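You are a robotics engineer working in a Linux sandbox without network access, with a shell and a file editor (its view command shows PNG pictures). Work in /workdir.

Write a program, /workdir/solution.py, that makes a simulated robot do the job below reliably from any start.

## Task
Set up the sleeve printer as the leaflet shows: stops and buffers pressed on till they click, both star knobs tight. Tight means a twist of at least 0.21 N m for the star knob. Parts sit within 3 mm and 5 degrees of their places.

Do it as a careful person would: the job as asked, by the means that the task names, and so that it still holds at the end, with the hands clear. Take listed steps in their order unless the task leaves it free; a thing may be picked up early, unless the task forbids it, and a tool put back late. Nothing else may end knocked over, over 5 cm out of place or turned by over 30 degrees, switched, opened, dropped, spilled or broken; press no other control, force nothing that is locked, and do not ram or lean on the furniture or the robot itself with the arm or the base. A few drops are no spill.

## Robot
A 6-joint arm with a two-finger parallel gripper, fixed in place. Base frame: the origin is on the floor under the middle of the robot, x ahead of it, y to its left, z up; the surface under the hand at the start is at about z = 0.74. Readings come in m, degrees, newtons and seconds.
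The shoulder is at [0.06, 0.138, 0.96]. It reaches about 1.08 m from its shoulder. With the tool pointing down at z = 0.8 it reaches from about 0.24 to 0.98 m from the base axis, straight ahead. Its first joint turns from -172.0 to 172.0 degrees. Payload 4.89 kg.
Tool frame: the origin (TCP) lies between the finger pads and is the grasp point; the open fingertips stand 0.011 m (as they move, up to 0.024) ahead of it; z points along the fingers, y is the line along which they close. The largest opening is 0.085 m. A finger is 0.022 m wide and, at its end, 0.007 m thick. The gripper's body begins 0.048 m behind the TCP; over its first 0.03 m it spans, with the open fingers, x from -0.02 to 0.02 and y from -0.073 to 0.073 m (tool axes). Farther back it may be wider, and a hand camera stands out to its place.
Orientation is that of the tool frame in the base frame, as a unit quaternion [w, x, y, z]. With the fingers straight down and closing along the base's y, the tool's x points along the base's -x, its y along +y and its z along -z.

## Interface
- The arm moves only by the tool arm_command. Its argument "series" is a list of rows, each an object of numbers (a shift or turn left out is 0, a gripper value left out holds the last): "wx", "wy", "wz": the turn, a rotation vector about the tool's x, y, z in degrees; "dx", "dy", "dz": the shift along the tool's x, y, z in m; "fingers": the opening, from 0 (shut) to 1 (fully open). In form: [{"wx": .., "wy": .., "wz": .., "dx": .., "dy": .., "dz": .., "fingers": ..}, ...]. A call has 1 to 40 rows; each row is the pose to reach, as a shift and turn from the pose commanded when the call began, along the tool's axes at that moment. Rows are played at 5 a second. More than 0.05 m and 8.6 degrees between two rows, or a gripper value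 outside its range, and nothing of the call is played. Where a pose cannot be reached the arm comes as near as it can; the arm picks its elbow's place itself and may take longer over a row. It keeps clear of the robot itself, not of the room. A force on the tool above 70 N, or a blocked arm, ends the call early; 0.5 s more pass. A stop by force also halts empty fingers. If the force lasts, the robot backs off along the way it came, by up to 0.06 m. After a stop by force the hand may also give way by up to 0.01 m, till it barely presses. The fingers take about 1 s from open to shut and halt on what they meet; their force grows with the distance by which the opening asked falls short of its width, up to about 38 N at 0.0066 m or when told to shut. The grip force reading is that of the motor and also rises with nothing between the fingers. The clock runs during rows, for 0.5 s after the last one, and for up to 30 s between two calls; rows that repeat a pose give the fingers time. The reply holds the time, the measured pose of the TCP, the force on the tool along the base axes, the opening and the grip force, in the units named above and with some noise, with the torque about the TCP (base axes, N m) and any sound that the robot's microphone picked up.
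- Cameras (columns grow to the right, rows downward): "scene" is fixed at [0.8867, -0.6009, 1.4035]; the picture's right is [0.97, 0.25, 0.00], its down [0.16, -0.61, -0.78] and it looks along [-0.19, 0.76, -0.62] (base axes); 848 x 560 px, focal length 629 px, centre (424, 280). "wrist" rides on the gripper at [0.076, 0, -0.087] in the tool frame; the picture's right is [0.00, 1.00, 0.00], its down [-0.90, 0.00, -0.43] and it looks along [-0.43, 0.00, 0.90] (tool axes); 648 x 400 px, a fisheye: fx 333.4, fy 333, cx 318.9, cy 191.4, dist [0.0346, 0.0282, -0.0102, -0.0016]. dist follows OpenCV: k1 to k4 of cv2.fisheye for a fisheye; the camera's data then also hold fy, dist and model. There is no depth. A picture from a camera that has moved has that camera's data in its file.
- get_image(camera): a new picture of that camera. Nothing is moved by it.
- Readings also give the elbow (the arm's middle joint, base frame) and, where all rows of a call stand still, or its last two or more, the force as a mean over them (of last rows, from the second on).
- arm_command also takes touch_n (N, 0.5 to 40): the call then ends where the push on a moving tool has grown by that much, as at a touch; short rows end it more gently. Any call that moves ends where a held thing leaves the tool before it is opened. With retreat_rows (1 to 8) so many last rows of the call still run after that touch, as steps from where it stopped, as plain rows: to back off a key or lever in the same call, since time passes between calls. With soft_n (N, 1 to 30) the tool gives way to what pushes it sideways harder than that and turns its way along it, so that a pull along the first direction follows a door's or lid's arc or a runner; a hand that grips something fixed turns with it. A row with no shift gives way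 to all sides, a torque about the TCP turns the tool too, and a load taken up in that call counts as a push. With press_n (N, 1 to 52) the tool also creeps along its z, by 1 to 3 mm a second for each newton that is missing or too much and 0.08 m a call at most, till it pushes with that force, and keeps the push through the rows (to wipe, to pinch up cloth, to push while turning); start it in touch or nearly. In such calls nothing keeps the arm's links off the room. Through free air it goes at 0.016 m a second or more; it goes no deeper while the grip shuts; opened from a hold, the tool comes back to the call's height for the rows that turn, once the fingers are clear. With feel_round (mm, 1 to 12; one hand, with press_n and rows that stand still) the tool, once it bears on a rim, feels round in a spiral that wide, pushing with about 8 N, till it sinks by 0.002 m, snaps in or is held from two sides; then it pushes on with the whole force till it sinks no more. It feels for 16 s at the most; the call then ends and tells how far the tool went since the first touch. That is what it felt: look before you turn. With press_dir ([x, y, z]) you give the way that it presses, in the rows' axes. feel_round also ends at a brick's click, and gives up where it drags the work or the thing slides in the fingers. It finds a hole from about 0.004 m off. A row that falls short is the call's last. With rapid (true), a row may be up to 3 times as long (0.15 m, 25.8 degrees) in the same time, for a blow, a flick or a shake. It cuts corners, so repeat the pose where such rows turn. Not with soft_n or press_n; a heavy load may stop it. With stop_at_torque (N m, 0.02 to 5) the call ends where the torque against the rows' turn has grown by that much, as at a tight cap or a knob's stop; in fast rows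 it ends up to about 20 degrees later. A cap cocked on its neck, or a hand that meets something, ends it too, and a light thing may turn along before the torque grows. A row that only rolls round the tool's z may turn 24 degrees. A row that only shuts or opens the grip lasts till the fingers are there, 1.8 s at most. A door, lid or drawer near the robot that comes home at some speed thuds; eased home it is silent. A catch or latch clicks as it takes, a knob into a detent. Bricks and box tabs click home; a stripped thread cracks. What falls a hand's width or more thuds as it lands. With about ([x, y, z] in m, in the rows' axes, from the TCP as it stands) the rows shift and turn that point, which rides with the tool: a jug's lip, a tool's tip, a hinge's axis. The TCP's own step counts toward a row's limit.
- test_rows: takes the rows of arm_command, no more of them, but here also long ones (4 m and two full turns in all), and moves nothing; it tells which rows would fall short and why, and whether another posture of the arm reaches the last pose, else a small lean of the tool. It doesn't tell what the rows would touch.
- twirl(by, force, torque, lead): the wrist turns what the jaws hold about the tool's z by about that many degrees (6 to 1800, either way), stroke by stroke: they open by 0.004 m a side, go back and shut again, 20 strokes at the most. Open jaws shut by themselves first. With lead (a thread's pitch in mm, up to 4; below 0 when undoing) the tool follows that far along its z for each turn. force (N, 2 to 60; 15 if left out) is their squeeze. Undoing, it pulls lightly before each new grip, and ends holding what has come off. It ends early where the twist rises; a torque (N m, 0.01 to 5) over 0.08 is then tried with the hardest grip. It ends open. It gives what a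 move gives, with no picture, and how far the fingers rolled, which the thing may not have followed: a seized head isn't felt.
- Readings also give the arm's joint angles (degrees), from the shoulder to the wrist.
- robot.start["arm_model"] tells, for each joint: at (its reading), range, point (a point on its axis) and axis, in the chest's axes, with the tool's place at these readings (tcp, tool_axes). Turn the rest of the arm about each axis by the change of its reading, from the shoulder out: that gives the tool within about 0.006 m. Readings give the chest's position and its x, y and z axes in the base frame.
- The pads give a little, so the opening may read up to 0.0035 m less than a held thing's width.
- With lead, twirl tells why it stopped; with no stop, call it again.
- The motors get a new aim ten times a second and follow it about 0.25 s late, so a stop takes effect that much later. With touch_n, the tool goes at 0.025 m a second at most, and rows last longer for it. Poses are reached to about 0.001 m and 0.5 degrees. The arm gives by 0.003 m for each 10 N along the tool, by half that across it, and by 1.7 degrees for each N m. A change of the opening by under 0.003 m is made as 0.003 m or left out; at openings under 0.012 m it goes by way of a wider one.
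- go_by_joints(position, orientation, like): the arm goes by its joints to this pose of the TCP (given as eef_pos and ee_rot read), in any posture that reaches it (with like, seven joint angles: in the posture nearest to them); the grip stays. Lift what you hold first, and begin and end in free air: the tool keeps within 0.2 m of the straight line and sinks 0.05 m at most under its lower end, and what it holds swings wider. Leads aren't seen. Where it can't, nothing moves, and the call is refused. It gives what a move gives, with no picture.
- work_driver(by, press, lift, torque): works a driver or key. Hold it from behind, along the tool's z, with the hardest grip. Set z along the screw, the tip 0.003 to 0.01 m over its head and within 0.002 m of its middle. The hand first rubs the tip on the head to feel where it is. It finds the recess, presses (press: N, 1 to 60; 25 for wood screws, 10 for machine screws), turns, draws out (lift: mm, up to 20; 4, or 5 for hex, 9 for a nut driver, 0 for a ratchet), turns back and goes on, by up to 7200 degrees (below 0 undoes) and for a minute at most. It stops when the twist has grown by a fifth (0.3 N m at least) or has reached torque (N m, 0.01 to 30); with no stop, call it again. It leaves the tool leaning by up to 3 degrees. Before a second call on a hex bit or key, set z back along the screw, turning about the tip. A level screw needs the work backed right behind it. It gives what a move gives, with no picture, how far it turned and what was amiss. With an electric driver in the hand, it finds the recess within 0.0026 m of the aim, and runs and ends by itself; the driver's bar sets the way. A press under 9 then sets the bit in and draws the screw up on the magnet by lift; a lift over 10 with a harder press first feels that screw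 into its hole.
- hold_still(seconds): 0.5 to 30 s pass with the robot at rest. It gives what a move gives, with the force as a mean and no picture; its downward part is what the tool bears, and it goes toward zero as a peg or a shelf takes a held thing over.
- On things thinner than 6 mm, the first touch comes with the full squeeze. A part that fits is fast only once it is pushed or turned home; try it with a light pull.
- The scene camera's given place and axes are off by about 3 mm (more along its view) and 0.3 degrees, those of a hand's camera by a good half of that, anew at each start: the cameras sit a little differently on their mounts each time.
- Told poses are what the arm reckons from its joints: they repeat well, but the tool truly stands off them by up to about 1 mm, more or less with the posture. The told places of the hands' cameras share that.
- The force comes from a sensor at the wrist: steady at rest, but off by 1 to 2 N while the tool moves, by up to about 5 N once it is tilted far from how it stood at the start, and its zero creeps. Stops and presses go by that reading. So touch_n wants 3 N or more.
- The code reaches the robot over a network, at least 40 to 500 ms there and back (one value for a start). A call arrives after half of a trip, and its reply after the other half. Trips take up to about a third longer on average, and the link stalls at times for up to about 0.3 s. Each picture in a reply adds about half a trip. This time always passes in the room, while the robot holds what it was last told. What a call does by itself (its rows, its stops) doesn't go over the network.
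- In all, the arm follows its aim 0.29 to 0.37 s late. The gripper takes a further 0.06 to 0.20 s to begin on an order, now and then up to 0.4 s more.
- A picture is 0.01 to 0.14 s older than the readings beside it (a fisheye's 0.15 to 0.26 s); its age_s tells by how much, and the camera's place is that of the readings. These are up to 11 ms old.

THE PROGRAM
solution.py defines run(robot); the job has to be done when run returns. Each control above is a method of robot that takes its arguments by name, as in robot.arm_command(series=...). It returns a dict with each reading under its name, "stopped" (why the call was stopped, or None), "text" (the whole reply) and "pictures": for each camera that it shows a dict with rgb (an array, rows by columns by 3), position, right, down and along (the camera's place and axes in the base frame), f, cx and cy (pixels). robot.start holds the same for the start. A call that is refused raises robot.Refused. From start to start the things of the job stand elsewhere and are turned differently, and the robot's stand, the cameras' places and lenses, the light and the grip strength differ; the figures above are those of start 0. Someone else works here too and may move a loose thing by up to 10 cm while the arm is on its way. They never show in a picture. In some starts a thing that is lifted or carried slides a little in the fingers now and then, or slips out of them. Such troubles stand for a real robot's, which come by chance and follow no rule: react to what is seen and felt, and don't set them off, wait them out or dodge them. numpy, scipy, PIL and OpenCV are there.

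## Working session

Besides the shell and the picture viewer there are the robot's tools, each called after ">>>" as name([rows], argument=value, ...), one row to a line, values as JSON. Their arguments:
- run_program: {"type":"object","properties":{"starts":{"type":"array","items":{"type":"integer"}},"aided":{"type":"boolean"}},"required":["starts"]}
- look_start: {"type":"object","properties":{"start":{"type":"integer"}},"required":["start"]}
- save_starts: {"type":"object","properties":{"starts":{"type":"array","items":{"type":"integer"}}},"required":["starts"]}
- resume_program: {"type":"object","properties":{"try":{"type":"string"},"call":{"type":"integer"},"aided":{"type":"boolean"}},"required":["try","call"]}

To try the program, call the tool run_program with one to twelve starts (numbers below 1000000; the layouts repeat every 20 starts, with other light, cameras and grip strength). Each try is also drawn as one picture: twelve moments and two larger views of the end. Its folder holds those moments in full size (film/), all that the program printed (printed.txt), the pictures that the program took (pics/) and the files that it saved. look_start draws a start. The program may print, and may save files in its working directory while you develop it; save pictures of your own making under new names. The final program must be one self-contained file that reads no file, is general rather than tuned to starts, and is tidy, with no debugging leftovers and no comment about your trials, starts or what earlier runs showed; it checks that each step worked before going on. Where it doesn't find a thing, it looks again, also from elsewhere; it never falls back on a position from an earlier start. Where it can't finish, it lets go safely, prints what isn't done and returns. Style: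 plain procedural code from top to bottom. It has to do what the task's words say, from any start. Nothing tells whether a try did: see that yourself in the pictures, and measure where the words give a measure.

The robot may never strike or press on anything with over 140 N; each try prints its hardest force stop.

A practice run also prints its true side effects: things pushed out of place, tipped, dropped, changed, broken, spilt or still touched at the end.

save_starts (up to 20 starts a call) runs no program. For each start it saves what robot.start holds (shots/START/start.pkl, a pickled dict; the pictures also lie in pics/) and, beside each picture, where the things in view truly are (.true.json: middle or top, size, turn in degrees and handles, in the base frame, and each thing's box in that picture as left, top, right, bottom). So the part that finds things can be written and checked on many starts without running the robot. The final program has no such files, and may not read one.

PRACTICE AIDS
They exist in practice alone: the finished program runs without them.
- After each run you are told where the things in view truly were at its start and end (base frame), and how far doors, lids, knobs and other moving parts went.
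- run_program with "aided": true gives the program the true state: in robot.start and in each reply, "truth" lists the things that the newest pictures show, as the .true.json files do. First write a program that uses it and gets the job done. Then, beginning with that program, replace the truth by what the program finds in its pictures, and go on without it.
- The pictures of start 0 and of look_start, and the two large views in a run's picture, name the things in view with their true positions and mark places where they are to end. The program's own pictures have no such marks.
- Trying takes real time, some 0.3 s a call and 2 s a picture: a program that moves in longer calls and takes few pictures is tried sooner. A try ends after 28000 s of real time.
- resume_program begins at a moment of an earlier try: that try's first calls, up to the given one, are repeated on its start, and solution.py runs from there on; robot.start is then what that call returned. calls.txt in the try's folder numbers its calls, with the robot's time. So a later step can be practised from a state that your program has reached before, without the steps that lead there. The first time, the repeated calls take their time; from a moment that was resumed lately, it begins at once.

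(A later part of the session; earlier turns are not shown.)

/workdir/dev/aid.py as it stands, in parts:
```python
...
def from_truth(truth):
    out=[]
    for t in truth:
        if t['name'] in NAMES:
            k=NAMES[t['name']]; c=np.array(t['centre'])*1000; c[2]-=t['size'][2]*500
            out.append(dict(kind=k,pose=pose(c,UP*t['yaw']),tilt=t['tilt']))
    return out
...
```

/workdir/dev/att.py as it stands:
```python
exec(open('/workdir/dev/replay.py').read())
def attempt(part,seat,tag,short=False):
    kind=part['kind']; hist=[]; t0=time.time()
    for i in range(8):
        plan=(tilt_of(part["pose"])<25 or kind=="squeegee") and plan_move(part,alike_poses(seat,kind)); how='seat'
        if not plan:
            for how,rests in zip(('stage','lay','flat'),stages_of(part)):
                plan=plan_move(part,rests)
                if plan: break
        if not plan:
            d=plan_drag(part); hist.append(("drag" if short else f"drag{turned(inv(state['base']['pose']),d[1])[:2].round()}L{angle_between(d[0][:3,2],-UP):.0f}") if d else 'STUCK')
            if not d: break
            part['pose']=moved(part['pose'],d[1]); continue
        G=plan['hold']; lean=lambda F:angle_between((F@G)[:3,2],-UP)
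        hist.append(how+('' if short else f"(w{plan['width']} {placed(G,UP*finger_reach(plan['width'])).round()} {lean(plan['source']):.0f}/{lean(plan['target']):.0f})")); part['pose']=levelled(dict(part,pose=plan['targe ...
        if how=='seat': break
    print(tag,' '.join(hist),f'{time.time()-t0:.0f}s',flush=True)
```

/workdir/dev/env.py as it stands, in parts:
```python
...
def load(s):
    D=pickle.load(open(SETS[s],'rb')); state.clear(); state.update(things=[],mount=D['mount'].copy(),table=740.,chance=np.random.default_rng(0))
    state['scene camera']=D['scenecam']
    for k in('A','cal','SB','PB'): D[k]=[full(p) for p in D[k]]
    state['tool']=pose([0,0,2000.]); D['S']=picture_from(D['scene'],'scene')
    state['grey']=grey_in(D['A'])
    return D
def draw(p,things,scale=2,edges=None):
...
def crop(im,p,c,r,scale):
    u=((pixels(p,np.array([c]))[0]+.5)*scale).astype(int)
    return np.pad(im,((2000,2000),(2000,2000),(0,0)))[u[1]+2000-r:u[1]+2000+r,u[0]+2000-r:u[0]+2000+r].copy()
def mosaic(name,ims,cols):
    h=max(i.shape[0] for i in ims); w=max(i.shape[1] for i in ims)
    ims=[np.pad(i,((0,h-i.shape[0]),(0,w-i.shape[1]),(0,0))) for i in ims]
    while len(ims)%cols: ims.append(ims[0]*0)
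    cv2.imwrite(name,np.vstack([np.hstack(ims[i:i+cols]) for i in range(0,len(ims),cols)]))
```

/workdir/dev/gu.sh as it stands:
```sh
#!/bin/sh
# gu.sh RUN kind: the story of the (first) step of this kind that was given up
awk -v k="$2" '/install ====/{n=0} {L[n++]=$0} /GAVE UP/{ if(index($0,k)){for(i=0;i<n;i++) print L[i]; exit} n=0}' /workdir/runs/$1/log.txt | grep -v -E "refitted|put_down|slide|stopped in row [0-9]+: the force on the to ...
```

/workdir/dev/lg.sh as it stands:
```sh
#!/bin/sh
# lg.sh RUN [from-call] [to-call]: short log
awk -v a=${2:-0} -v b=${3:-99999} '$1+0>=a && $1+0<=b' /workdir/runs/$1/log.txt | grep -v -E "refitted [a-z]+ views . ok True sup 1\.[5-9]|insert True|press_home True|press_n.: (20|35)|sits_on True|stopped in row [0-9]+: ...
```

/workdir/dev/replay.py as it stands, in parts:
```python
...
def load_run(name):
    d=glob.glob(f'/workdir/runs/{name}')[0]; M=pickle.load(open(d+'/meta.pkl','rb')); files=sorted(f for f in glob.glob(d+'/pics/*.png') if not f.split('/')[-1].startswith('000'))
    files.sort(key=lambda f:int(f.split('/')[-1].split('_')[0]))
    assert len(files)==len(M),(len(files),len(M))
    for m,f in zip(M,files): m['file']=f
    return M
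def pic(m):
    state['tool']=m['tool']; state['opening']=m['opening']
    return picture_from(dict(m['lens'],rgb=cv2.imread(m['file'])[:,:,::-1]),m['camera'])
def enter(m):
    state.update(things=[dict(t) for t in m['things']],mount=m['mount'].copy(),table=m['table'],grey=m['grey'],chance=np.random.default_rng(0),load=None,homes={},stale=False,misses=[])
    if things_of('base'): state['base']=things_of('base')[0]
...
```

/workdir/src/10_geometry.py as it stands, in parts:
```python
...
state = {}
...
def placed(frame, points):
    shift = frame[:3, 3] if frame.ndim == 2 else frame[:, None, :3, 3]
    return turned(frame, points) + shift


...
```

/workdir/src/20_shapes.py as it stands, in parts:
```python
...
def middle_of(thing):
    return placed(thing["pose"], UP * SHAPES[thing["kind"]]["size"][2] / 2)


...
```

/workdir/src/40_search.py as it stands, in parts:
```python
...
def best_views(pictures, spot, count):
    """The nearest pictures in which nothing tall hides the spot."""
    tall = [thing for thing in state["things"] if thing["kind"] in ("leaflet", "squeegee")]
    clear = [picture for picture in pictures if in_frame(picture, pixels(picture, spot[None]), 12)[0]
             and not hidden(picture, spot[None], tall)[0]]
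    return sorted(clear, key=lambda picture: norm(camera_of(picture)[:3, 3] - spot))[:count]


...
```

```bash
cd /workdir && cat > dev/t28.py <<'EOF'
import pickle,sys,numpy as np
for run in sys.argv[2:]:
    M=pickle.load(open(f'runs/{run}/meta.pkl','rb'))
    last={}
    print(run)
    for m in M:
        for t in m['truth']:
            if t['name']==sys.argv[1]:
                c=np.array(t['centre'])*1000
                key=(round(c[0]/20),round(c[1]/20))
                v=(tuple(c.round()),t['yaw'],t['tilt'])
                if last.get(key)!=v:
                    last[key]=v; print('  ',m['n'],m['label'],c.round(),t['yaw'],t['tilt'])
EOF
python3 dev/t28.py "clamp plate" 022_start122 022_start113
```

```text
022_start122
   1 find_base  [ 816. -152.  750.] -43.0 0
   1 find_base  [ 874. -207.  750.] -43.0 0
   680 pick plate [ 816. -152.  751.] -43.0 0
   691 measure plate [733.   6. 793.] -46.0 0
   750 pick plate [733.   6. 793.] -47.0 0
   757 follow_slide plate [648. 173. 847.] -45.0 0
   763 measure plate [648. 173. 814.] -45.0 0
   791 pick plate [ 875. -207.  751.] -43.0 0
   801 follow_slide plate [775.  46. 849.] -45.0 0
   807 measure plate [775.  46. 814.] -45.0 0
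   844 measure knob [775.  46. 814.] -52.0 0
022_start113
   1 find_base  [793.  22. 750.] 48.0 0
   1 find_base  [849. -21. 750.] -26.0 0
   1249 pick plate [792.  22. 751.] 48.0 0
   1258 measure plate [791.  24. 750.] 49.0 0
   1275 pick plate [791.  23. 750.] 49.0 0
   1287 follow_slide plate [612. 350. 848.] 135.0 0
   1294 measure plate [611. 350. 814.] 135.0 0
   1321 pick plate [849. -21. 750.] -25.0 0
   1329 follow_slide plate [740. 223. 847.] -45.0 0
   1336 measure plate [739. 223. 814.] -42.0 0
```

```bash
cd /workdir && dev/lg.sh 022_start113 1300 1345; echo; for d in runs/0[12]*_start*; do grep -B3 "install ======== plate done" $d/log.txt 2>/dev/null | grep -E "sits_on" | sed -E 's/.*\]\[ *[-0-9.]+ +[-0-9.]+ +([-0-9.]+) *\].*/\1/' ; done | python3 -c "
import sys,numpy as np
v=[]
for l in sys.stdin:
    try: v.append((float(l)+90)%180-90)
    except: pass
v=np.array(v); print(len(v),np.percentile(abs(v),[50,90,95,99,100]), np.sort(abs(v))[-12:])"
for d in runs/0[12]*_start*; do grep -B3 "install ======== plate done" $d/log.txt 2>/dev/null | grep -E "measure plate.*yaw" | sed -E 's/.*yaw ([-0-9.]+).*/\1/' ; done | python3 -c "
import sys,numpy as np
v=np.array([float(l) for l in sys.stdin]); print(len(v),np.percentile(abs(v),[50,90,95,99,100]), np.sort(abs(v))[-12:])"
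```

```text
1300 3119 refitted plate views 3 ok True sup 1.44 share 0.80 n 209 col 0.44 moved 1.2 
1300 3119 measure plate True [611.4 350.9 814.5] tilt 0.0 err [0.4 0.9 0.5] yaw 0.3 tilt 0.0/0 
1300 3119 install ======== plate done 
1313 3145 measure plate True [848.8 -21. 751.1] tilt 0.0 err [-0.2 0. 1.1] yaw 0.3 tilt 0.0/0 
1313 3145 plan_move tip [0. 0. 3.] w 24 open 36 lean 0/0 roll 14/52 to [ 90. 100.5 69. ] 
1322 3168 pick True w 24.2 F [-1.0, 0.4, -1.4] off [ 0.8 -0. 0.1][0. 0.1 0. ] first 0.84 
1329 3180 slide plate True [-0. 0. -0.4] 0.0 err [-0.5 0.3 1.8] yaw 0.2 tilt 0.2/0
1330 3183 insert False [-0. -0. 13.][0.2 0.1 0.2] 
1330 3183 let_go at [-19.4 218.2 75.9][ 0.2 0. -44.8] F [-1.3, 0.4, -0.3]
1332 3187 put_down done 

132 [0.2   0.59  0.8   1.069 3.1  ] [0.6 0.7 0.7 0.8 0.8 0.8 0.8 0.9 0.9 1.  1.1 3.1]
108 [0.2   0.5   0.7   0.993 1.2  ] [0.5 0.5 0.5 0.5 0.5 0.7 0.7 0.8 0.9 0.9 1.  1.2]
```

```bash
cd /workdir && cat src/70_grips.py src/55_room.py
```

```text
# ---------------------------------------------------------------- choosing a grip

def plug_faces(height):
    return [(pose(), 18, 0, height, 0), (pose((0, 7, height / 2), (90, 0, 0)), height, 6, 14, 12)]


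# For each kind, the pairs of faces to grip: a frame midway between their lower edges with y across
# them, the width between them, their half length and height, and a penalty. The bed and the
# screen are held off their middles, so that the camera sees one of their holes.
FACES = {
    "bed": [(pose((-48, 0, 0)), 56, 40, 18, 0)],
    "stop": plug_faces(19),
    "buffer": plug_faces(20),
    "screen": [(pose((35 * side, 62.5, 1), UP * 90 * (1 + side)), 25, 40, 21, 0) for side in (-1, 1)],
    "plate": [(pose(), 24, 22, 9, 0), (pose(turn=UP * 90), 44, 12, 9, 2)],
    "knob": [(pose(UP * 10), 30.6, 8.5, 14, 0), (pose(UP * 10, UP * 90), 34, 0, 14, 4)],
    "pack": [(pose(), 44, 70, 20, 0)],
    "squeegee": [(pose(UP * 50), 17, 44, 28, 0), (pose(UP * 42, (180, 0, 0)), 17, 44, 20, 4),
                 (pose((0, 3, 39), (90, 0, 0)), 78, 44, 6, 6)],
}


@functools.lru_cache
def grips_on(kind):
    """The ways to hold a kind of part, the best first: cost, the tool's pose in its frame, width."""
    grips = []
    leans = sorted({*range(-180, 180, 15), -22, -8, 8, 22})
    for frame, width, half, height, penalty in FACES[kind]:
        face = np.array([(x, 0, z) for x in np.linspace(-half, half, 1 + int(half))
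                         for z in np.arange(0.5, height)])
        offsets = (0, 3.5, -3.5, 7, -7) if half < 20 else np.linspace(-0.7, 0.7, 7) * half
        levels = [level for level in (-1, 1.5, 3, 4.5, 6.5, 8.5, 10.5, 12.5, 15, 18) if level < height - 2]
        for lean, offset, level in itertools.product(leans, offsets, levels):
            tips = pose((offset, 0, level), (0, 180 + lean, 0))
            across, _, ahead = placed(inv(tips), face).T
            covered = np.clip(-ahead / 2 - 0.25, 0, 1) * (np.abs(across) < 10.5) * (ahead > -37)
            held = covered.sum() / np.sum(np.abs(face[:, 0]) < 10.5)
            if held > 0.25:
                cost = penalty + 10 * max(0, 1 - held) + 3 * abs(offset) / (half + 10)
                grips.append((cost, frame @ tips @ pose(-UP * finger_reach(width)), width))
    return sorted(grips, key=lambda grip: grip[0])


def crowding(slack):
    """A cost for each row of slacks, which grows as they near zero and is huge below."""
    return np.exp(-np.maximum(slack, -3) / 1.5).sum(axis=1) / 20 + 1e3 * (slack.min(axis=1) < -0.5)


def wariness(tools):
    """A cost for each pose of the tool, which is high near those at which a grip has failed."""
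    costs = np.zeros(len(tools))
    for miss in state["misses"]:
        apart = norm(tools[:, :3, 3] - miss[:3, 3], axis=1) + 30 * norm(tools[:, :3, 2] - miss[:3, 2], axis=1)
        costs += 5 * np.exp(-(apart + 30 * norm(np.cross(tools[:, :3, 1], miss[:3, 1]), axis=1)) / 10)
    return costs


def best_of(frames, hold, width, part):
    """Of the poses of a part, the one at which a hold suits the arm and the surroundings best.
    Gives the cost, the pose and how wide the fingers are to open there."""
    best = np.inf, None, None
    tools = frames @ hold
    leans = np.degrees(np.arccos(np.clip(-tools[:, 2, 2], -1, 1)))
    usable = [i for i in np.flatnonzero((leans < 53) & (np.abs(tools[:, 2, 1]) < 0.45))
              if in_reach(tools[i]) and in_reach(moved(tools[i], UP * 40))]
    if not usable:
        return best
    tools, solids = tools[usable], solids_of(others_than(part))
    costs = leans[usable] / 8 + 15 * np.abs(tools[:, 2, 1]) + [abs(roll_of(tool)) / 150 for tool in tools]
    costs += crowding(slack_at(tools, width, solids)) + wariness(tools)
    for opening in (min(width + 12, FULL_OPENING), width + 6) if costs.min() < 1e3 else ():
        points, needs = hand_points(round(opening))
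        own = distance_to(SHAPES[part["kind"]]["solids"], placed(hold, points)) - needs
        total = costs + crowding(own[None]) + crowding(slack_at(tools, opening, solids))
        if total.min() < min(best[0], 1e3):
            best = total.min(), frames[usable[total.argmin()]], opening
    return best


def alike_poses(frame, kind):
    return frame @ pose(turn=UP * np.arange(0, 360, SHAPES[kind]["alike"])[:, None])


def standing_over(height, part):
    """The solids, but for the part's, that rise clearly above a height."""
    return [(frame, half, radius) for frame, half, radius in solids_of(others_than(part))
            if frame[2, 3] + np.abs(frame[2, :3]) @ half > height + 2]


def free_spots(part):
    """The roomiest level places on the base and the board."""
    size, spots, rooms = SHAPES[part["kind"]]["size"][0], [], []
    for ground in things_of("base") + things_of("board"):
        length, width, height = SHAPES[ground["kind"]]["size"]
        x, y = length / 2 - 40, width / 2 - 40
        grid = np.mgrid[-x:x:10, -y:y:10, height:height + 1]
        grid = placed(ground["pose"], grid.reshape(3, -1).T)
        spots += list(grid)
        room = distance_to(standing_over(grid[:, 2].max(), part), grid + UP * 5, 55 + size / 2)
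        rooms += list(room - size / 2 - norm(grid - middle_of(part), axis=1) / 40)
    chosen = []
    for i in np.argsort(rooms)[::-1]:
        if rooms[i] > 5 and len(chosen) < 4 and all(norm(spots[i] - spot) > 50 for spot in chosen):
            chosen.append(spots[i])
    return chosen


def upright_rests(part):
    """Poses at which a part can be put down: a small one on a free spot, a large one where it lay."""
    if SHAPES[part["kind"]]["size"][0] > 50:
        return alike_poses(state["homes"].get(part["kind"], part["pose"]), part["kind"])
    return np.array([pose(spot, UP * turn) for spot in free_spots(part) for turn in range(0, 360, 30)])


def lying_rests(part, tip, spins, width):
    """Poses on a free spot, tipped over by a rotation vector and spun about the part's axis, with
    room for a grip of this width that leans by 45 degrees and so can give the part a quarter turn."""
    size, solids, rests = SHAPES[part["kind"]]["size"], solids_of(others_than(part)), []
    level = abs(turned(pose(turn=tip), size)[2]) / 2
    for spot, turn in itertools.product(free_spots(part), range(0, 360, 30)):
        middle = pose(spot + UP * level, UP * turn)
        tool = middle @ pose(turn=(0, 225, 0)) @ pose(-UP * (finger_reach(width) + 4), (0, 0, 180))
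        if in_reach(tool) and slack_at(tool[None], width + 6, solids).min() > 0:
            rests += [middle @ pose(turn=tip) @ pose(-UP * size[2] / 2, UP * spin) for spin in spins]
    return np.array(rests)


def stages_of(part):
    """The sets of poses by way of which a part can get to its seat, the one nearest to it first."""
    yield upright_rests(part)
    if part["kind"] == "squeegee":
        yield lying_rests(part, (0, 90, 0), (0, 180), 17)
        yield lying_rests(part, (90, 0, 0), (0, 180), 78)
    elif part["kind"] == "plate":
        yield lying_rests(part, (45, 0, 0), (0, 180), 44)  # from there it falls flat
    elif part["kind"] in PLUGS + ("knob",):
        yield lying_rests(part, (0, 90, 0), (0, 90, 180, 270), SHAPES[part["kind"]]["size"][0])


def plan_move(part, targets):
    """The best grip that takes a part from where it is to one of the target poses, or None."""
    sources = alike_poses(part["pose"], part["kind"])
    plan, limit = None, 45
    for cost, hold, width in grips_on(part["kind"]) if len(targets) else []:
        if cost > limit - 2:
            break
        first, source, opening = best_of(sources, hold, width, part)
        if cost + first < limit:
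            second, target, _ = best_of(targets, hold, width, part)
            if cost + first + second < limit:
                limit = cost + first + second
                plan = {"source": source, "hold": hold, "width": width, "opening": opening, "target": target}
    return plan


def plan_drag(part):
    """The tool's pose with the shut fingertips on a part, and the straight shift that gains it most room
    and brings it within easy reach."""
    others, middle = others_than(part), middle_of(part)
    points = placed(part["pose"], surface_of(SHAPES[part["kind"]]["solids"], 6))
    aside = norm((points - middle)[:, :2], axis=1)
    standing = standing_over(points[(2 * aside + points[:, 2]).argmin(), 2], part)
    floor = ground_under(middle[None], others)[0]
    top = points[(aside + 1e3 * (points[:, 2] < middle[2] + 3)).argmin()].copy()
    top[2] = points[norm((points - top)[:, :2], axis=1) < 10, 2].max()
    headings = [heading(turn_of(state["base"]["pose"])[2] + turn) for turn in range(0, 360, 15)]
    tools = [frame_of(top + UP * (1 + lean / 5), along, -UP) @ pose(turn=(0, lean, 0))
             @ pose(-UP * finger_reach(0)) for lean in (0, 25) for along in headings[::2]]
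    plan, most = None, 0
    for along in headings:
        shifts = along * np.arange(0, 140, 5)[:, None]
        rooms = distance_to(standing, points + shifts[:, None], 35).min(axis=1)
        borne = (ground_under(points + shifts[:, None], others) > floor - 2).mean(axis=1)
        free = np.cumprod((rooms > min(rooms[0], 0) - 1.5) & (borne > borne[0] - 0.1))
        far = np.maximum(norm((middle + shifts - SHOULDER)[:, :2], axis=1), 850)
        gains = (rooms - rooms[0] + (far[0] - far) / 2 - norm(shifts, axis=1) / 15) * free
        for tool in tools if gains.max() > max(3, most) else []:
            way = pose(shifts[:gains.argmax() + 1]) @ tool
            slack = slack_at(way, 0, solids_of(others)).min(axis=1)
            reached = gains[:len(way)] * np.cumprod((slack > -0.5) & [in_reach(step) for step in way])
            cost = angle_between(tool[:3, 2], -UP) / 5 + abs(roll_of(tool)) / 100 + max(0, 5 - slack[0]) / 2
            merit = reached.max() / (1 + (cost + wariness(way[:1])[0]) / 5)
            if reached.max() > 3 and merit > most:
                plan, most = (tool, shifts[reached.argmax()]), merit
    return plan


# ---------------------------------------------------------------- keeping clear

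@functools.lru_cache
def hand_points(opening):
    """Points on the hand, and the room that each needs: least at the fingertips."""
    solids = hand_solids(opening)
    points = np.concatenate([surface_of([solid], 6 if solid[1].min() < 8 else 15) for solid in solids])
    points = points[distance_to(solids, points) > -1]
    return points, 1 + 0.05 * (finger_reach(opening) - points[:, 2])


def load_points():
    """Points on the part that is held, in the tool's frame."""
    load = state["load"]
    if load is None:
        return np.zeros((0, 3))
    return placed(load["in hand"], surface_of(SHAPES[load["kind"]]["solids"], 25))


def slack_at(tools, opening, solids):
    """For each pose of the tool: how much more room than they need the points of hand and wrist have."""
    points, needs = hand_points(round(opening))
    points = placed(tools, points)
    joints = np.array([wrist_joints(tool[:3, 3], tool[:3, 2]) for tool in tools])
    return np.hstack([np.minimum(distance_to(solids, points), points[..., 2] - state["table"]) - needs,
                      distance_to(solids, joints, 110) - 80])


def skyline(points):
    """For each point, the height of the tallest thing but the leaflet within 40 mm of its plumb line."""
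    peaks = surface_of(solids_of(thing for thing in state["things"] if thing["kind"] != "leaflet"), 12)
    cells, wanted = (tuple((some[..., :2] / 5 + 350).astype(int).T) for some in (peaks, points))
    heights = np.full((700, 700), state["table"] + 40, np.float32)
    np.maximum.at(heights, cells, peaks[:, 2])
    return cv2.dilate(heights, cv2.getStructuringElement(cv2.MORPH_ELLIPSE, (17, 17)))[wanted].T


def body_points():
    """Points on the hand and its load, in the tool's frame."""
    return np.vstack([hand_points(round(state["opening"]) if state["load"] else 0)[0], load_points()])


def raised(tools):
    """The poses of a way, lifted until the hand and its load pass over everything but the leaflet,
    and drawn in as far as the arm needs for that. Where all things are known, a load is carried
    no higher than it has to be, so that it could not fall far."""
    points = placed(np.array(tools), body_points())
    low = state["load"] and len(state["things"]) + 1 == sum(NUMBERS.values())
    lifts = ((skyline(points) + 20 if low else state["table"] + 118) - points[..., 2]).max(axis=1)
    way = []
    for tool, lift in zip(tools, maximum_filter1d(lifts, 3 if low else 1)):
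        tool = moved(tool, UP * max(0, lift))
        stretch = wrist_joints(tool[:3, 3], tool[:3, 2])[0] - SHOULDER
        way.append(moved(tool, -unit(stretch * [1, 1, 0]) * max(0, norm(stretch) - 804) * 1.1))
    return np.array(way)


def way_across(start, end):
    """The way between two raised poses, with a detour if the leaflet stands in it."""
    leaflets, step = things_of("leaflet"), 30 if state["load"] else 40
    away = sum((unit(leaflet["pose"][:3, 2] * [1, 1, 0]) for leaflet in leaflets), np.zeros(3))
    ways = []
    for pull, rise in ((0, 0), (60, 0), (120, 0), (60, 80), (180, 0), (120, 100), (0, 190)):
        stations = [start, end]
        if pull or rise:
            stations[1:1] = [moved(tool, away * pull + UP * rise) for tool in stations]
        way = raised([tool for leg in zip(stations, stations[1:]) for tool in way_between(*leg, step)])
        room = slack_at(way, FULL_OPENING, solids_of(leaflets)).min(axis=1)
        room = np.minimum(room, distance_to(solids_of(leaflets), placed(way, body_points())).min(axis=1))
        ways.append((room.min() - 100 * (not all(in_reach(tool) for tool in way[:-1])), list(way)))
        if ways[-1][0] >= min(10, room[-1] - 1):
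            return ways[-1][1]
    return max(ways, key=lambda way: way[0])[1]


def rise():
    lift = (raised([state["tool"]])[0] - state["tool"])[:3, 3]
    return lift[2] < 3 or not shift_by(lift, 20)["stopped"]


def travel(goal, opening=None):
    """Goes up, across and, feeling its way, down to a pose. Tells whether the tool got there."""
    if not (rise() and follow(way_across(state["tool"], raised([goal])[0]), opening)):
        return False
    down = goal[:3, 3] - state["tool"][:3, 3]
    if down[2] < -3 and shift_by(down, 8, touch_n=7)["stopped"]:
        return False
    return norm(goal[:3, 3] - state["tool"][:3, 3]) < 6
```

```bash
cd /workdir && W=150 dev/gu.sh 022_start113 knob | head -70; echo; echo -----; W=150 dev/gu.sh 022_start118 knob | head -60
```

```text
1597 install ======== plate done (90s)
1610 measure knob True [817.1 81.4 758.3] tilt 0.0 err [0.1 0.4 0.3] yaw 0.2 tilt 0.0/0 
1610 plan_move tip [0. 0. 9.] w 30.6 open 42.6 lean 0/0 roll -19/6 to [-90. 100.5 78. ] 
1619 DROP knob 0 7 8 [244.3 55.6 68.6][-89.8 155.8 -0.4]
1621 pick False w 0.0 F [-1.4, 0.4, -0.9] off [ 0.6 -0. 0.1][ 0. -0. -0.] first 0.82 
1638 measure knob False [817.1 81.4 758.3] tilt 0.0 err [ 21.1 -55.6 6.3] yaw 27.2 tilt 0.0/180 
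1695 survey missing ['buffer'] (28s)
1710 measure knob True [796.5 137.6 752.7] tilt 179.5 err [0.5 0.6 0.7] yaw -0.0 tilt 179.5/180 
1716 {'press_n': 6} z 0.7882 F [-3.6, -2.3, 7.1] w 0.0 
1731 measure knob True [873.3 214.6 752.4] tilt 179.9 err [0.3 0.6 0.4] yaw 0.8 tilt 179.9/180 
1736 {'press_n': 6} z 0.7882 F [-0.5, -1.1, 5.9] w 0.0 
1751 measure knob True [852.4 227. 752.1] tilt 179.5 err [-0.6 0. 0.1] yaw 1.2 tilt 179.5/180 
1765 measure knob True [852.6 227.1 752.6] tilt 179.6 err [-0.4 0.1 0.6] yaw 1.1 tilt 179.6/180 
1779 measure knob True [852.6 226.9 752.2] tilt 179.8 err [-0.4 -0.1 0.2] yaw 0.9 tilt 179.8/180 
1793 measure knob True [852.6 227. 752.2] tilt 179.8 err [-0.4 -0. 0.2] yaw 0.6 tilt 179.8/180 
1807 measure knob True [852.7 226.9 752.1] tilt 179.7 err [-0.3 -0.1 0.1] yaw 0.7 tilt 179.7/180 
1821 measure knob True [852.7 226.9 752.3] tilt 179.8 err [-0.3 -0.1 0.3] yaw 1.2 tilt 179.8/180 
1835 measure knob True [852.8 226.9 752.4] tilt 179.5 err [-0.2 -0.1 0.4] yaw 0.7 tilt 179.5/180 
1849 measure knob True [852.6 226.9 752. ] tilt 179.7 err [-0.4 -0.1 -0. ] yaw 1.0 tilt 179.7/180 
1863 measure knob True [852.6 227. 752.1] tilt 179.7 err [-0.4 -0. 0.1] yaw 0.4 tilt 179.7/180 
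1863 GAVE UP the knob would not go on

-----
797 install ======== plate done 
810 measure knob True [719.4 -71. 757.9] tilt 0.0 err [ 0.4 0. -0.1] yaw 0.3 tilt 0.0/0 
810 plan_move tip [0. 0. 9.] w 30.6 open 42.6 lean 0/0 roll -28/4 to [-90. 100.5 78. ] 
819 pick True w 28.3 F [0.2, 0.8, 0.0] off [-0.7 -0. -0.4][0. 0.2 0. ] first 0.78 
821 DROP knob 2 1 20 [217.9 -40.9 118.3][-83. 159.6 -0.2]
823 travel FAILED goal [575.9 315. 875.8][-23.3 178.2 0.1] at [694. -3.1 857.6][ 15.5 -179.3 -0. ] 
823 insert False [ 32. -337.8 8. ][-0. 0.2 -5.1] 
839 measure knob False [ 758.6 -108.3 757.1] tilt 0.0 err [81.6 43.7 5.1] yaw 23.0 tilt 0.0/0 
875 survey missing [] (13s)
888 measure knob True [690.4 30.6 754.3] tilt 89.0 err [-0.6 0.6 0.3] yaw -1.0 tilt 89.0/90 
902 measure knob True [690.3 30.6 754.1] tilt 91.8 err [-0.7 0.6 0.1] yaw 3.3 tilt 91.8/90 
916 measure knob True [690.2 30.6 753.9] tilt 92.0 err [-0.8 0.6 -0.1] yaw 3.2 tilt 92.0/90 
930 measure knob True [690.5 30.6 754.2] tilt 90.6 err [-0.5 0.6 0.2] yaw 0.8 tilt 90.6/90 
944 measure knob True [690.3 30.5 754. ] tilt 90.1 err [-0.7 0.5 -0. ] yaw 0.8 tilt 90.1/90 
958 measure knob True [690.4 30.8 754.4] tilt 89.7 err [-0.6 0.8 0.4] yaw 0.2 tilt 89.7/90 
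972 measure knob True [690.3 30.5 754.4] tilt 93.4 err [-0.7 0.5 0.4] yaw -6.3 tilt 93.4/90 
986 measure knob True [690.4 30.6 753.9] tilt 94.1 err [-0.6 0.6 -0.1] yaw -6.5 tilt 94.1/90 
1000 measure knob True [690.4 30.6 754.1] tilt 90.7 err [-0.6 0.6 0.1] yaw -1.3 tilt 90.7/90 
1014 measure knob True [690.2 30.5 754.4] tilt 91.3 err [-0.8 0.5 0.4] yaw 0.2 tilt 91.3/90 
1028 measure knob True [690.2 30.5 754.2] tilt 91.4 err [-0.8 0.5 0.2] yaw -0.0 tilt 91.4/90 
1028 GAVE UP the knob would not go on
```

```bash
cd /workdir && cat dev/replay.py dev/t20.py dev/env.py | head -120; cat dev/t19.py
```

```text
exec(open('/workdir/dev/env.py').read())
def load_run(name):
    d=glob.glob(f'/workdir/runs/{name}')[0]; M=pickle.load(open(d+'/meta.pkl','rb')); files=sorted(f for f in glob.glob(d+'/pics/*.png') if not f.split('/')[-1].startswith('000'))
    files.sort(key=lambda f:int(f.split('/')[-1].split('_')[0]))
    assert len(files)==len(M),(len(files),len(M))
    for m,f in zip(M,files): m['file']=f
    return M
def pic(m):
    state['tool']=m['tool']; state['opening']=m['opening']
    return picture_from(dict(m['lens'],rgb=cv2.imread(m['file'])[:,:,::-1]),m['camera'])
def enter(m):
    state.update(things=[dict(t) for t in m['things']],mount=m['mount'].copy(),table=m['table'],grey=m['grey'],chance=np.random.default_rng(0),load=None,homes={},stale=False,misses=[])
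    if things_of('base'): state['base']=things_of('base')[0]
def true_things(m): return from_truth(m['truth'])
exec(open('/workdir/dev/replay.py').read())
ims=[]
for r,kind,a,b,rad in [('020_start73','squeegee',1060,1075,130),('020_start83','squeegee',1130,1153,130),('020_start75','plate',760,799,70),('020_start81','plate',585,626,70),('020_start77','pack',1400,1600,190)]:
    M=load_run(r); Q=[m for m in M if a<=m['n']<=b and m['camera']=='wrist']
    TT=[t for m in Q for t in from_truth(m['truth']) if t['kind']==kind]; T=max(TT[::-1],key=lambda t:t['tilt']); c=middle_of(T)
    enter(Q[-1]); print(r,placed(inv(state['base']['pose']),c).round(),T['tilt']); state['things']=[]; P=[pic(m) for m in Q]; P=best_views(P,c,6)
    for p in P[:2]:
        s=300/2/rad; ims.append(crop(draw(p,[],s),p,c,150,s))
mosaic('v/a.png',ims,4)
import glob,pickle,sys,time
exec(''.join(open(f).read() for f in sorted(glob.glob('/workdir/src/*.py')))+open('/workdir/dev/aid.py').read())
SETS={int(f.split('start')[1].split('/')[0]):f for f in sorted(glob.glob('/workdir/runs/00[89]_start*/survey.pkl'))}
def full(p):
    state['tool']=p['tool']; state['opening']=p['opening']; return picture_from(p['lens'])
def load(s):
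    D=pickle.load(open(SETS[s],'rb')); state.clear(); state.update(things=[],mount=D['mount'].copy(),table=740.,chance=np.random.default_rng(0))
    state['scene camera']=D['scenecam']
    for k in('A','cal','SB','PB'): D[k]=[full(p) for p in D[k]]
    state['tool']=pose([0,0,2000.]); D['S']=picture_from(D['scene'],'scene')
    state['grey']=grey_in(D['A'])
    return D
def draw(p,things,scale=2,edges=None):
    im=cv2.resize(p['lens']['rgb'].astype(np.uint8)[:,:,::-1],None,fx=scale,fy=scale,interpolation=cv2.INTER_CUBIC)
    for t in things:
        E=SHAPES[t['kind']]['edges'] if edges is None else edges
        pts,_,shown,_=outline_in(p,E,t['pose'])
        if shown.any():
            shown[shown]=~hidden(p,pts[shown],[t])
            for u in pixels(p,pts[shown]): cv2.circle(im,tuple(((u+.5)*scale-.5).round().astype(int).tolist()),1,(0,0,255),-1)
    return im
def crop(im,p,c,r,scale):
    u=((pixels(p,np.array([c]))[0]+.5)*scale).astype(int)
    return np.pad(im,((2000,2000),(2000,2000),(0,0)))[u[1]+2000-r:u[1]+2000+r,u[0]+2000-r:u[0]+2000+r].copy()
def mosaic(name,ims,cols):
    h=max(i.shape[0] for i in ims); w=max(i.shape[1] for i in ims)
    ims=[np.pad(i,((0,h-i.shape[0]),(0,w-i.shape[1]),(0,0))) for i in ims]
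    while len(ims)%cols: ims.append(ims[0]*0)
    cv2.imwrite(name,np.vstack([np.hstack(ims[i:i+cols]) for i in range(0,len(ims),cols)]))
exec(open('/workdir/dev/att.py').read())
L=pickle.load(open('/workdir/dev/layouts.pkl','rb')); g=np.random.default_rng(int(sys.argv[1])); n=0
while n<int(sys.argv[2]):
    s=int(g.integers(20)); enter(L[s]); kind=['stop','buffer','plate','knob'][g.integers(4)]; B=state['base']['pose']
    for k,place in STEPS:
        if k==kind: break
        p=next(t for t in things_of(k) if 'seat' not in t); p.update(pose=B@pose(place),seat=1)
    part=things_of(kind)[0]; seat=B@pose(place); size=SHAPES[kind]['size']
    c=placed(things_of('board')[0]['pose'],g.uniform(-1,1,3)*[145,175,0]); c[2]=ground_under(c[None],things_of('board'))[0]
    lying=kind!='plate' and g.random()<.3
    part['pose']=pose(c+UP*size[0]/2,UP*g.uniform(0,360))@pose(turn=(90,0,0))@pose(-UP*size[2]/2) if lying else pose(c,UP*g.uniform(0,360))
    pts=placed(part['pose'],surface_of(SHAPES[kind]['solids'],4))
    if distance_to(solids_of(others_than(part)),pts+UP*1.5).min()<.5: continue
    gap=distance_to([x for x in solids_of(others_than(part)) if x[0][2,3]+np.abs(x[0][2,:3])@x[1]>752],pts).min()
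    if gap<3 or gap>29: continue
    n+=1; hist=[]; start=placed(inv(things_of('board')[0]['pose']),c).round()
    attempt(part,seat,f"{s} {kind} {'lying' if lying else 'up'} {start} gap {gap:.0f}",True)
```

```bash
cd /workdir && cat > dev/t20.py <<'EOF'
exec(open('/workdir/dev/replay.py').read())
ims=[]
for r,kind,a,b,rad,near in [('022_start113','knob',1696,1710,130,(796,138)),('022_start113','knob',1740,1765,130,(852,227)),('022_start118','knob',876,902,110,(690,30)),('022_start115','squeegee',0,99999,130,(882,222)),('022_start116','stop',0,99999,110,None),('022_start120','squeegee',0,99999,130,(651,81))]:
    M=load_run(r); Q=[m for m in M if a<=m['n']<=b and m['camera']=='wrist']
    if b>9999: Q=Q[-40:]
    TT=[t for m in Q for t in from_truth(m['truth']) if t['kind']==kind]
    T=min(TT[::-1],key=lambda t:norm(middle_of(t)[:2]-near)) if near else max(TT[::-1],key=lambda t:middle_of(t)[2]); c=middle_of(T)
    enter(Q[-1]); print(r,placed(inv(state['base']['pose']),c).round(),T['tilt']); state['things']=[]; P=[pic(m) for m in Q]; P=best_views(P,c,6)
    for p in P[:2]:
        s=300/2/rad; ims.append(crop(draw(p,[],s),p,c,150,s))
mosaic('v/a.png',ims,4)
EOF
python3 dev/t20.py; cat dev/att.py
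```

```text
022_start113 [191.  79.  12.] 180
022_start113 [168. 183.  12.] 180
022_start118 [193. -20.  15.] 90
022_start115 [ 157. -183.   21.] 63
022_start116 [140. -96.  59.] 0
022_start120 [128. -62.  51.] 60
exec(open('/workdir/dev/replay.py').read())
def attempt(part,seat,tag,short=False):
    kind=part['kind']; hist=[]; t0=time.time()
    for i in range(8):
        plan=(tilt_of(part["pose"])<25 or kind=="squeegee") and plan_move(part,alike_poses(seat,kind)); how='seat'
        if not plan:
            for how,rests in zip(('stage','lay','flat'),stages_of(part)):
                plan=plan_move(part,rests)
                if plan: break
        if not plan:
            d=plan_drag(part); hist.append(("drag" if short else f"drag{turned(inv(state['base']['pose']),d[1])[:2].round()}L{angle_between(d[0][:3,2],-UP):.0f}") if d else 'STUCK')
            if not d: break
            part['pose']=moved(part['pose'],d[1]); continue
        G=plan['hold']; lean=lambda F:angle_between((F@G)[:3,2],-UP)
        hist.append(how+('' if short else f"(w{plan['width']} {placed(G,UP*finger_reach(plan['width'])).round()} {lean(plan['source']):.0f}/{lean(plan['target']):.0f})")); part['pose']=levelled(dict(part,pose=plan['target']))
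        if how=='seat': break
    print(tag,' '.join(hist),f'{time.time()-t0:.0f}s',flush=True)
```

View /workdir/v/a.png

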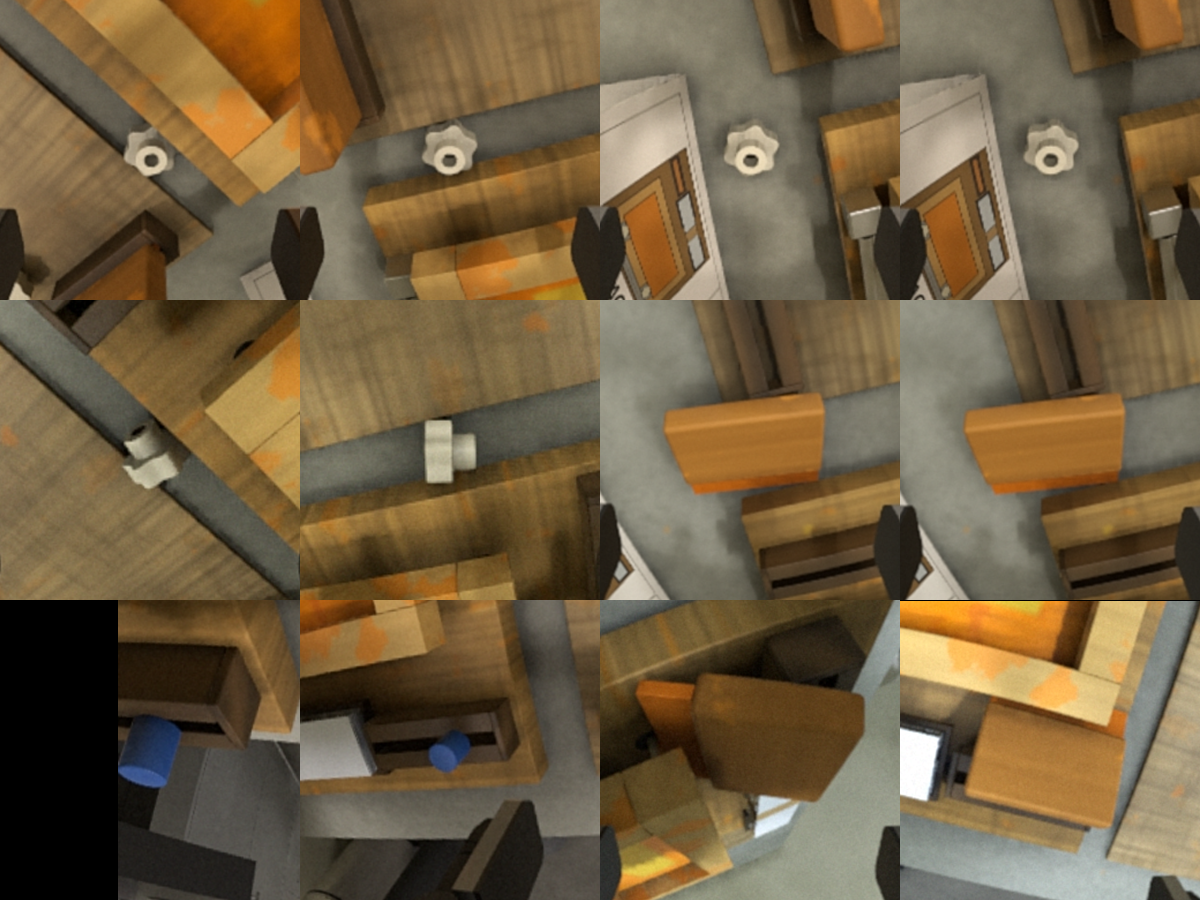

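```bash
cd /workdir && cat src/40_search.py; cat dev/t22.py; W=150 dev/gu.sh 022_start116 stop | head -40
```

```text
# ---------------------------------------------------------------- finding things

# Large parts are easily taken to lie shifted along their edges, or turned by these angles.
LOOK_ALIKES = {"bed": (0,), "pack": (0,), "screen": (0, 180), "board": (0, 90, 180, 270)}


def pits(brightness):
    """From 0 to 1: how much darker each place is than all of a small ring around it."""
    ring = cv2.circle(np.zeros((9, 9), np.uint8), (4, 4), 4, 1)
    return np.clip(2.5 * (cv2.erode(brightness, ring) - brightness), 0, 1)


def blurred(image, width):
    return cv2.GaussianBlur(image, (0, 0), width)


def ground_grid(spacing, kinds):
    """Points all over the table, on top of the things of these kinds."""
    grid = np.moveaxis(np.mgrid[-150:1250:spacing, -600:1000:spacing, :1][..., 0], 0, -1)
    grid[..., 2] = ground_under(grid, [thing for thing in state["things"] if thing["kind"] in kinds])
    return grid


def peaks_in(grid, strength, apart, least):
    """The points of the grid at which the strength has a peak, the highest first."""
    size = 2 * int(apart / 2) + 1
    peaks = (strength == cv2.dilate(strength, np.ones((size, size)))) & (strength > least)
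    return grid[peaks][np.argsort(-strength[peaks])]


def cue_spots(kind, pictures):
    """Places on the table, the likeliest first, at which the pictures agree on a kind's cue."""
    colour, width, height = SHAPES[kind]["cue"]
    spacing = float(np.clip(width / 5, 2.5, 8))
    grid = ground_grid(spacing, () if kind in FURNITURE else ("base", "board", "bed", "screen"))
    grid += UP * height
    votes, views = np.zeros((2, *grid.shape[:2]), np.float32)
    for picture in pictures:
        spots = pixels(picture, grid)
        sharp = norm(grid - camera_of(picture)[:3, 3], axis=-1) < (650 if kind != "leaflet" else 1800)
        weight = sampled(open_view(picture), spots) * sharp
        tones = sampled(tones_of(picture), spots)
        shown = pits(tones[..., 2]) if colour == "hole" else likeness(tones, np.float32(COLOURS[colour]))
        votes += weight * shown
        views += weight
    agreed = votes / (views + 0.5) * (norm((grid - SHOULDER)[..., :2], axis=-1) > 250)
    cells = width / spacing
    spots = peaks_in(grid, blurred(agreed, 0.3 * cells) - blurred(agreed, 0.9 * cells), cells, 0.07)
    taken = [thing for thing in state["things"] if kind not in FURNITURE or thing["kind"] in FURNITURE]
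    return [spot for spot in spots if distance_to(solids_of(taken), spot[None])[0] > 1]


def odd_spots(pictures):
    """Places at which something unlisted stands, for there the pictures disagree on the ground."""
    grid = ground_grid(2.5, ("board",))
    covers = [thing for thing in state["things"] if thing["kind"] != "board"]
    views, sums, squares = np.zeros((3, *grid.shape[:2]), np.float32)
    for picture in pictures:
        spots = pixels(picture, grid)
        weight = np.float32(sampled(open_view(picture, covers), spots) > 0.99)
        weight *= norm(grid - camera_of(picture)[:3, 3], axis=-1) < 650
        tone = sampled(tones_of(picture), spots)[..., 2]
        detail = weight * (blurred(tone, 1) - blurred(tone * weight, 8) / (blurred(weight, 8) + 1e-6))
        views, sums, squares = views + weight, sums + detail, squares + detail ** 2
    scatter = np.sqrt(np.maximum(squares - sums ** 2 / np.maximum(views, 1), 0) / (views + 1))
    return peaks_in(grid, blurred(scatter, 3) - 2 * blurred(scatter, 14), 13, 0.02)


def best_views(pictures, spot, count):
    """The nearest pictures in which nothing tall hides the spot."""
    tall = [thing for thing in state["things"] if thing["kind"] in ("leaflet", "squeegee")]
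    clear = [picture for picture in pictures if in_frame(picture, pixels(picture, spot[None]), 12)[0]
             and not hidden(picture, spot[None], tall)[0]]
    return sorted(clear, key=lambda picture: norm(camera_of(picture)[:3, 3] - spot))[:count]


def prepared(pictures, covers=()):
    return [(picture, tones_of(picture), open_view(picture, covers)) for picture in pictures]


def evidence(edges, frames, views, reach):
    """For each pose: how many of the edges show a contrast, and the right colour, within so
    many pixels, less those that don't; how much of its outline has the colour; and out of how much."""
    limits = TONES[edges[:, 13].astype(int)]
    score, coloured, outlined = np.zeros((3, len(frames)))
    for picture, tones, mask in views:
        points, step, shown, outline = outline_in(picture, edges, frames)
        inner, outer = (pixels(picture, points + step * reach * side) for side in (-1, 1))
        weight = shown * sampled(mask, inner)
        inner, outer = sampled(tones, inner), sampled(tones, outer)
        contrast = np.minimum(np.abs(inner - outer) @ np.float32([3, 3, 3.5]), 1)
        outline = outline & (edges[:, 13] > 0)
        inner, outer = likeness(inner, limits) * outline, likeness(outer, limits) * outline
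        score += (weight * (contrast - 0.55 + 0.8 * (inner - outer))).sum(axis=1)
        coloured += (weight * inner).sum(axis=1)
        outlined += (weight * outline).sum(axis=1)
    return np.array([score, coloured, outlined])


def home_in(kind, frames, views, spread, tips=True):
    """The pose that best suits the views: the best of the guesses are varied, ever less widely."""
    model, chance = SHAPES[kind], state["chance"]
    length, _, height = model["size"]
    sway = kind not in FURNITURE
    frames, count = frames @ pose(UP * height / 2), max(len(frames), 250)
    for size in np.geomspace(spread, 0.4, int(np.log(spread / 0.4) / np.log(1.6)) + 2):
        frames = frames[np.arange(count) % len(frames)]
        noise = chance.normal(size=(count, 6)) * size * (np.arange(count) >= 20)[:, None]
        lift = min(1, 3 / size)
        tip = lift * (size < 8) * sway * tips
        turns = pose(turn=noise[:, 3:] * [tip, tip, 1] * 115 / length)
        frames[:, :3, :3] = turns[:, :3, :3] @ frames[:, :3, :3]
        frames[:, :3, 3] += noise[:, :3] * [1, 1, lift * (sway or 0.2)]
        edges = model["edges"][chance.permutation(len(model["edges"]))[:90 if size > 1.5 else 160]]
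        score = evidence(edges, frames @ pose(-UP * height / 2), views, max(1.3, size))[0]
        frames, count = frames[np.argsort(-score)[:20]], 250
    return frames[0] @ pose(-UP * height / 2)


def lying_askew(kind, spot, views):
    """The pose that best suits the views among those in which a fallen thing leans on others."""
    model, chance = SHAPES[kind], state["chance"]
    length, width, height = model["size"]
    body = surface_of(model["solids"], 20) - UP * height / 2
    limits = np.diag([45 if is_large(kind) else 180, 4000 / length, 180])
    roll, pitch, yaw = chance.uniform(-1, 1, (3, 4000, 1)) * limits[:, None]
    frames = pose(spot, yaw) @ pose(turn=pitch) @ pose(turn=roll)
    for size in np.geomspace(length / 10, 3, 7):
        noise = chance.normal(size=(len(frames), 6)) * size
        turns = pose(turn=noise[:, 3:] * 60 / [max(width, height), length, length])
        frames = pose(noise[:, :3]) @ frames @ turns
        points = placed(frames, body)
        frames[:, 2, 3] += (ground_under(points, state["things"], 3) - points[..., 2]).max(axis=1)
        edges = model["edges"][chance.permutation(len(model["edges"]))[:90]]
        score = evidence(edges, frames @ pose(-UP * height / 2), views, size * 0.7)[0]
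        frames = frames[np.argsort(-score)[np.arange(1000) % 40]]
    return home_in(kind, frames[:20] @ pose(-UP * height / 2), views, 3)


def judged(thing, views):
    """The thing fitted to the views, with the evidence for it from its edges that are in sight."""
    freedom = (3, 3, 1, 0, 0, 2) if thing["kind"] in FURNITURE else (3, 3, 3, 6, 6, 6)
    thing = fit(thing, [view[0] for view in views], freedom)
    edges, found = SHAPES[thing["kind"]]["edges"], np.zeros(3)
    for view in views:
        in_sight = ~hidden(view[0], placed(thing["pose"], edges[:, :3]), state["things"])
        if in_sight.any():
            found += evidence(edges[in_sight], thing["pose"][None], [view], 1.8)[:, 0]
    return {**thing, "score": found[0], "colour": found[1] / max(found[2], 1)}


def gap_below(thing):
    """How far the thing is from the table or the nearest other thing; below 0 if it cuts in."""
    points = placed(thing["pose"], surface_of(SHAPES[thing["kind"]]["solids"], 6))
    return min(distance_to(solids_of(others_than(thing)), points).min(), points[:, 2].min() - state["table"])


def identify(kind, spot, pictures):
    """The thing of this kind that would best explain a cue at the spot, or None."""
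    model, chance = SHAPES[kind], state["chance"]
    length, _, height = model["size"]
    covers = [thing for thing in state["things"] if kind == "board"]
    views = prepared(best_views(pictures, spot, 6 if kind in FURNITURE else 4), covers)
    if len(views) < (1 if kind == "leaflet" else 2):
        return None
    count, spread = 1500 if length > 100 else 300, model["cue"][1] / 5
    guesses = []
    for rest in model["rests"]:
        cues = np.array(model["cues_at"])[chance.integers(len(model["cues_at"]), size=count)]
        cues = np.column_stack([cues, np.full(count, height / 2 if rest else model["cue"][2])])
        yaw, spin = UP * chance.uniform(0, 360, (2, count, 1))
        spin = spin if model["alike"] < 180 else (spin > 270) * 90 * (rest == 90)
        frames = pose(spot, yaw) @ pose(turn=(rest, 0, 0)) @ pose(turn=spin) @ pose(-cues)
        if rest and kind not in FURNITURE:
            lowest = placed(frames, surface_of(model["solids"], 8))[..., 2].min(axis=1)
            frames[:, 2, 3] += ground_under(spot[None], state["things"])[0] - lowest
        frame = home_in(kind, frames, views, spread, tips=rest != 90)
        guesses.append(judged({"kind": kind, "pose": frame}, views))
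    if length > 50 and kind not in FURNITURE and not any(credible(guess, 1.5) for guess in guesses):
        guesses += [judged({"kind": kind, "pose": lying_askew(kind, spot, views)}, views) for _ in range(2)]
    best = max(guesses, key=lambda guess: guess["score"])
    for turn in LOOK_ALIKES.get(kind, ()):
        shifts = chance.uniform(-1, 1, (800, 3)) * ((40, 40, 0) if kind == "board" else (110, 0, 0))
        frame = home_in(kind, best["pose"] @ pose(shifts, UP * turn), views, 2.5)
        guesses.append(judged({"kind": kind, "pose": frame}, views))
    return max(guesses, key=lambda guess: guess["score"])


def support(thing):
    return thing["share"] + thing["score"] / max(thing["count"], 30)


def credible(thing, least=1.25):
    """Whether the pictures bear a thing out, and it neither floats nor cuts into another."""
    if is_large(thing["kind"]):
        least = min(least, 1.1)
    if support(thing) < least or thing["colour"] < least / 5:
        return False
    return thing["kind"] in FURNITURE or -6 < gap_below(thing) < 12


def things_of(kind):
    return [thing for thing in state["things"] if thing["kind"] == kind]


def missing(kind):
    return len(things_of(kind)) < NUMBERS[kind]


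def find(kind, pictures):
    """Adds things of a kind to the list until it is full. Gives those passed over, the likeliest first."""
    doubtful = []
    for spot in cue_spots(kind, pictures)[:20] if missing(kind) else []:
        thing = identify(kind, spot, pictures) if missing(kind) else None
        if thing and distance_to(solids_of(things_of(kind)), middle_of(thing)[None])[0] > 0:
            (state["things"] if credible(thing) else doubtful).append(thing)
    return sorted(doubtful, key=lambda thing: (gap_below(thing) < -8, -support(thing)))


exec(open('/workdir/dev/replay.py').read())
CASES=[('019_start60','squeegee',1791,1835),('019_start63','squeegee',1873,1923),('019_start65','squeegee',1251,1283),('019_start62','pack',1237,1270),('019_start62','pack',1271,1303),('019_start62','squeegee',1405,1449),('019_start62','squeegee',1450,1482),('019_start64','screen',699,730),('019_start64','screen',731,773),('018_start43','bed',102,135)]
ims=[]
for r,kind,a,b in [CASES[int(i)] for i in sys.argv[1:]] or CASES:
    M=load_run(r); Q=[m for m in M if a<=m['n']<=b and m['camera']=='wrist']; last=[m for m in M if m['n']>b][0]
    T=[t for m in Q for t in from_truth(m['truth']) if t['kind']==kind][-1]; c=middle_of(T)
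    enter(last); state['things']=[t for t in state['things'] if t['kind'] in FURNITURE or 'seat' in t]; pics=[pic(m) for m in Q[:11]]
    sp=np.array(cue_spots(kind,pics)+[np.zeros(3)]); d=norm((sp-c)[:,:2],axis=1); t0=time.time()
    d2=find(kind,pics); t=(things_of(kind)+d2+[identify(kind,c+[8,8,0],pics)])[0]
    print(r,kind,'rank',d.argmin(),round(d.min()),len(sp),'found',not missing(kind),'err',(middle_of(t)-c).round(1),f"tilt {tilt_of(t['pose']):.0f}/{T['tilt']} sup {support(t):.2f} col {t['colour']:.2f} gap {gap_below(t):.1f} {time.time()-t0:.0f}s",flush=True)
    state["things"]=[]; p=best_views(pics,c,1)[0]; ims.append(crop(draw(p,[t],1.5),p,c,150,1.5))
mosaic('v/a.png',ims,4)
290 install ======== stop done 
305 measure stop False [957.4 18.7 754.9] tilt 0.0 err [321.4 -31.3 -44.1] tilt 0.0/0 
391 survey missing ['stop'] (17s)
399 measure stop False [654. 165.7 778.2] tilt 0.0 err [ 18. 115.7 -20.8] tilt 0.0/0 
458 travel FAILED goal [244.6 131.2 885. ][163.1 59.4 -21.5] at [ 59.5 308.6 891.9][-104.6 -143.4 11.6] 
459 travel FAILED goal [230.7 45.5 893.4][ -50. -137.5 -15.8] at [ 59.4 308.9 892. ][-104.8 -143.6 11.6] 
460 travel FAILED goal [122. 55.4 885. ][-28.7 162.7 3.8] at [ 59.4 308.9 892.1][-104.8 -143.6 11.6] 
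468 survey missing ['stop'] (19s)
476 measure stop False [654. 165.7 778.2] tilt 0.0 err [ 18. 115.7 -20.8] tilt 0.0/0 
561 travel FAILED goal [124.5 55.4 885. ][-28.7 162.7 3.8] at [224.6 46.5 892.2][ -50.9 -140.7 -16. ] 
561 survey missing ['stop'] (24s)
571 measure stop False [654. 165.7 778.2] tilt 0.0 err [ 18. 115.7 -20.8] tilt 0.0/0 
657 survey missing ['stop'] (14s)
657 GAVE UP no loose stop was found
```

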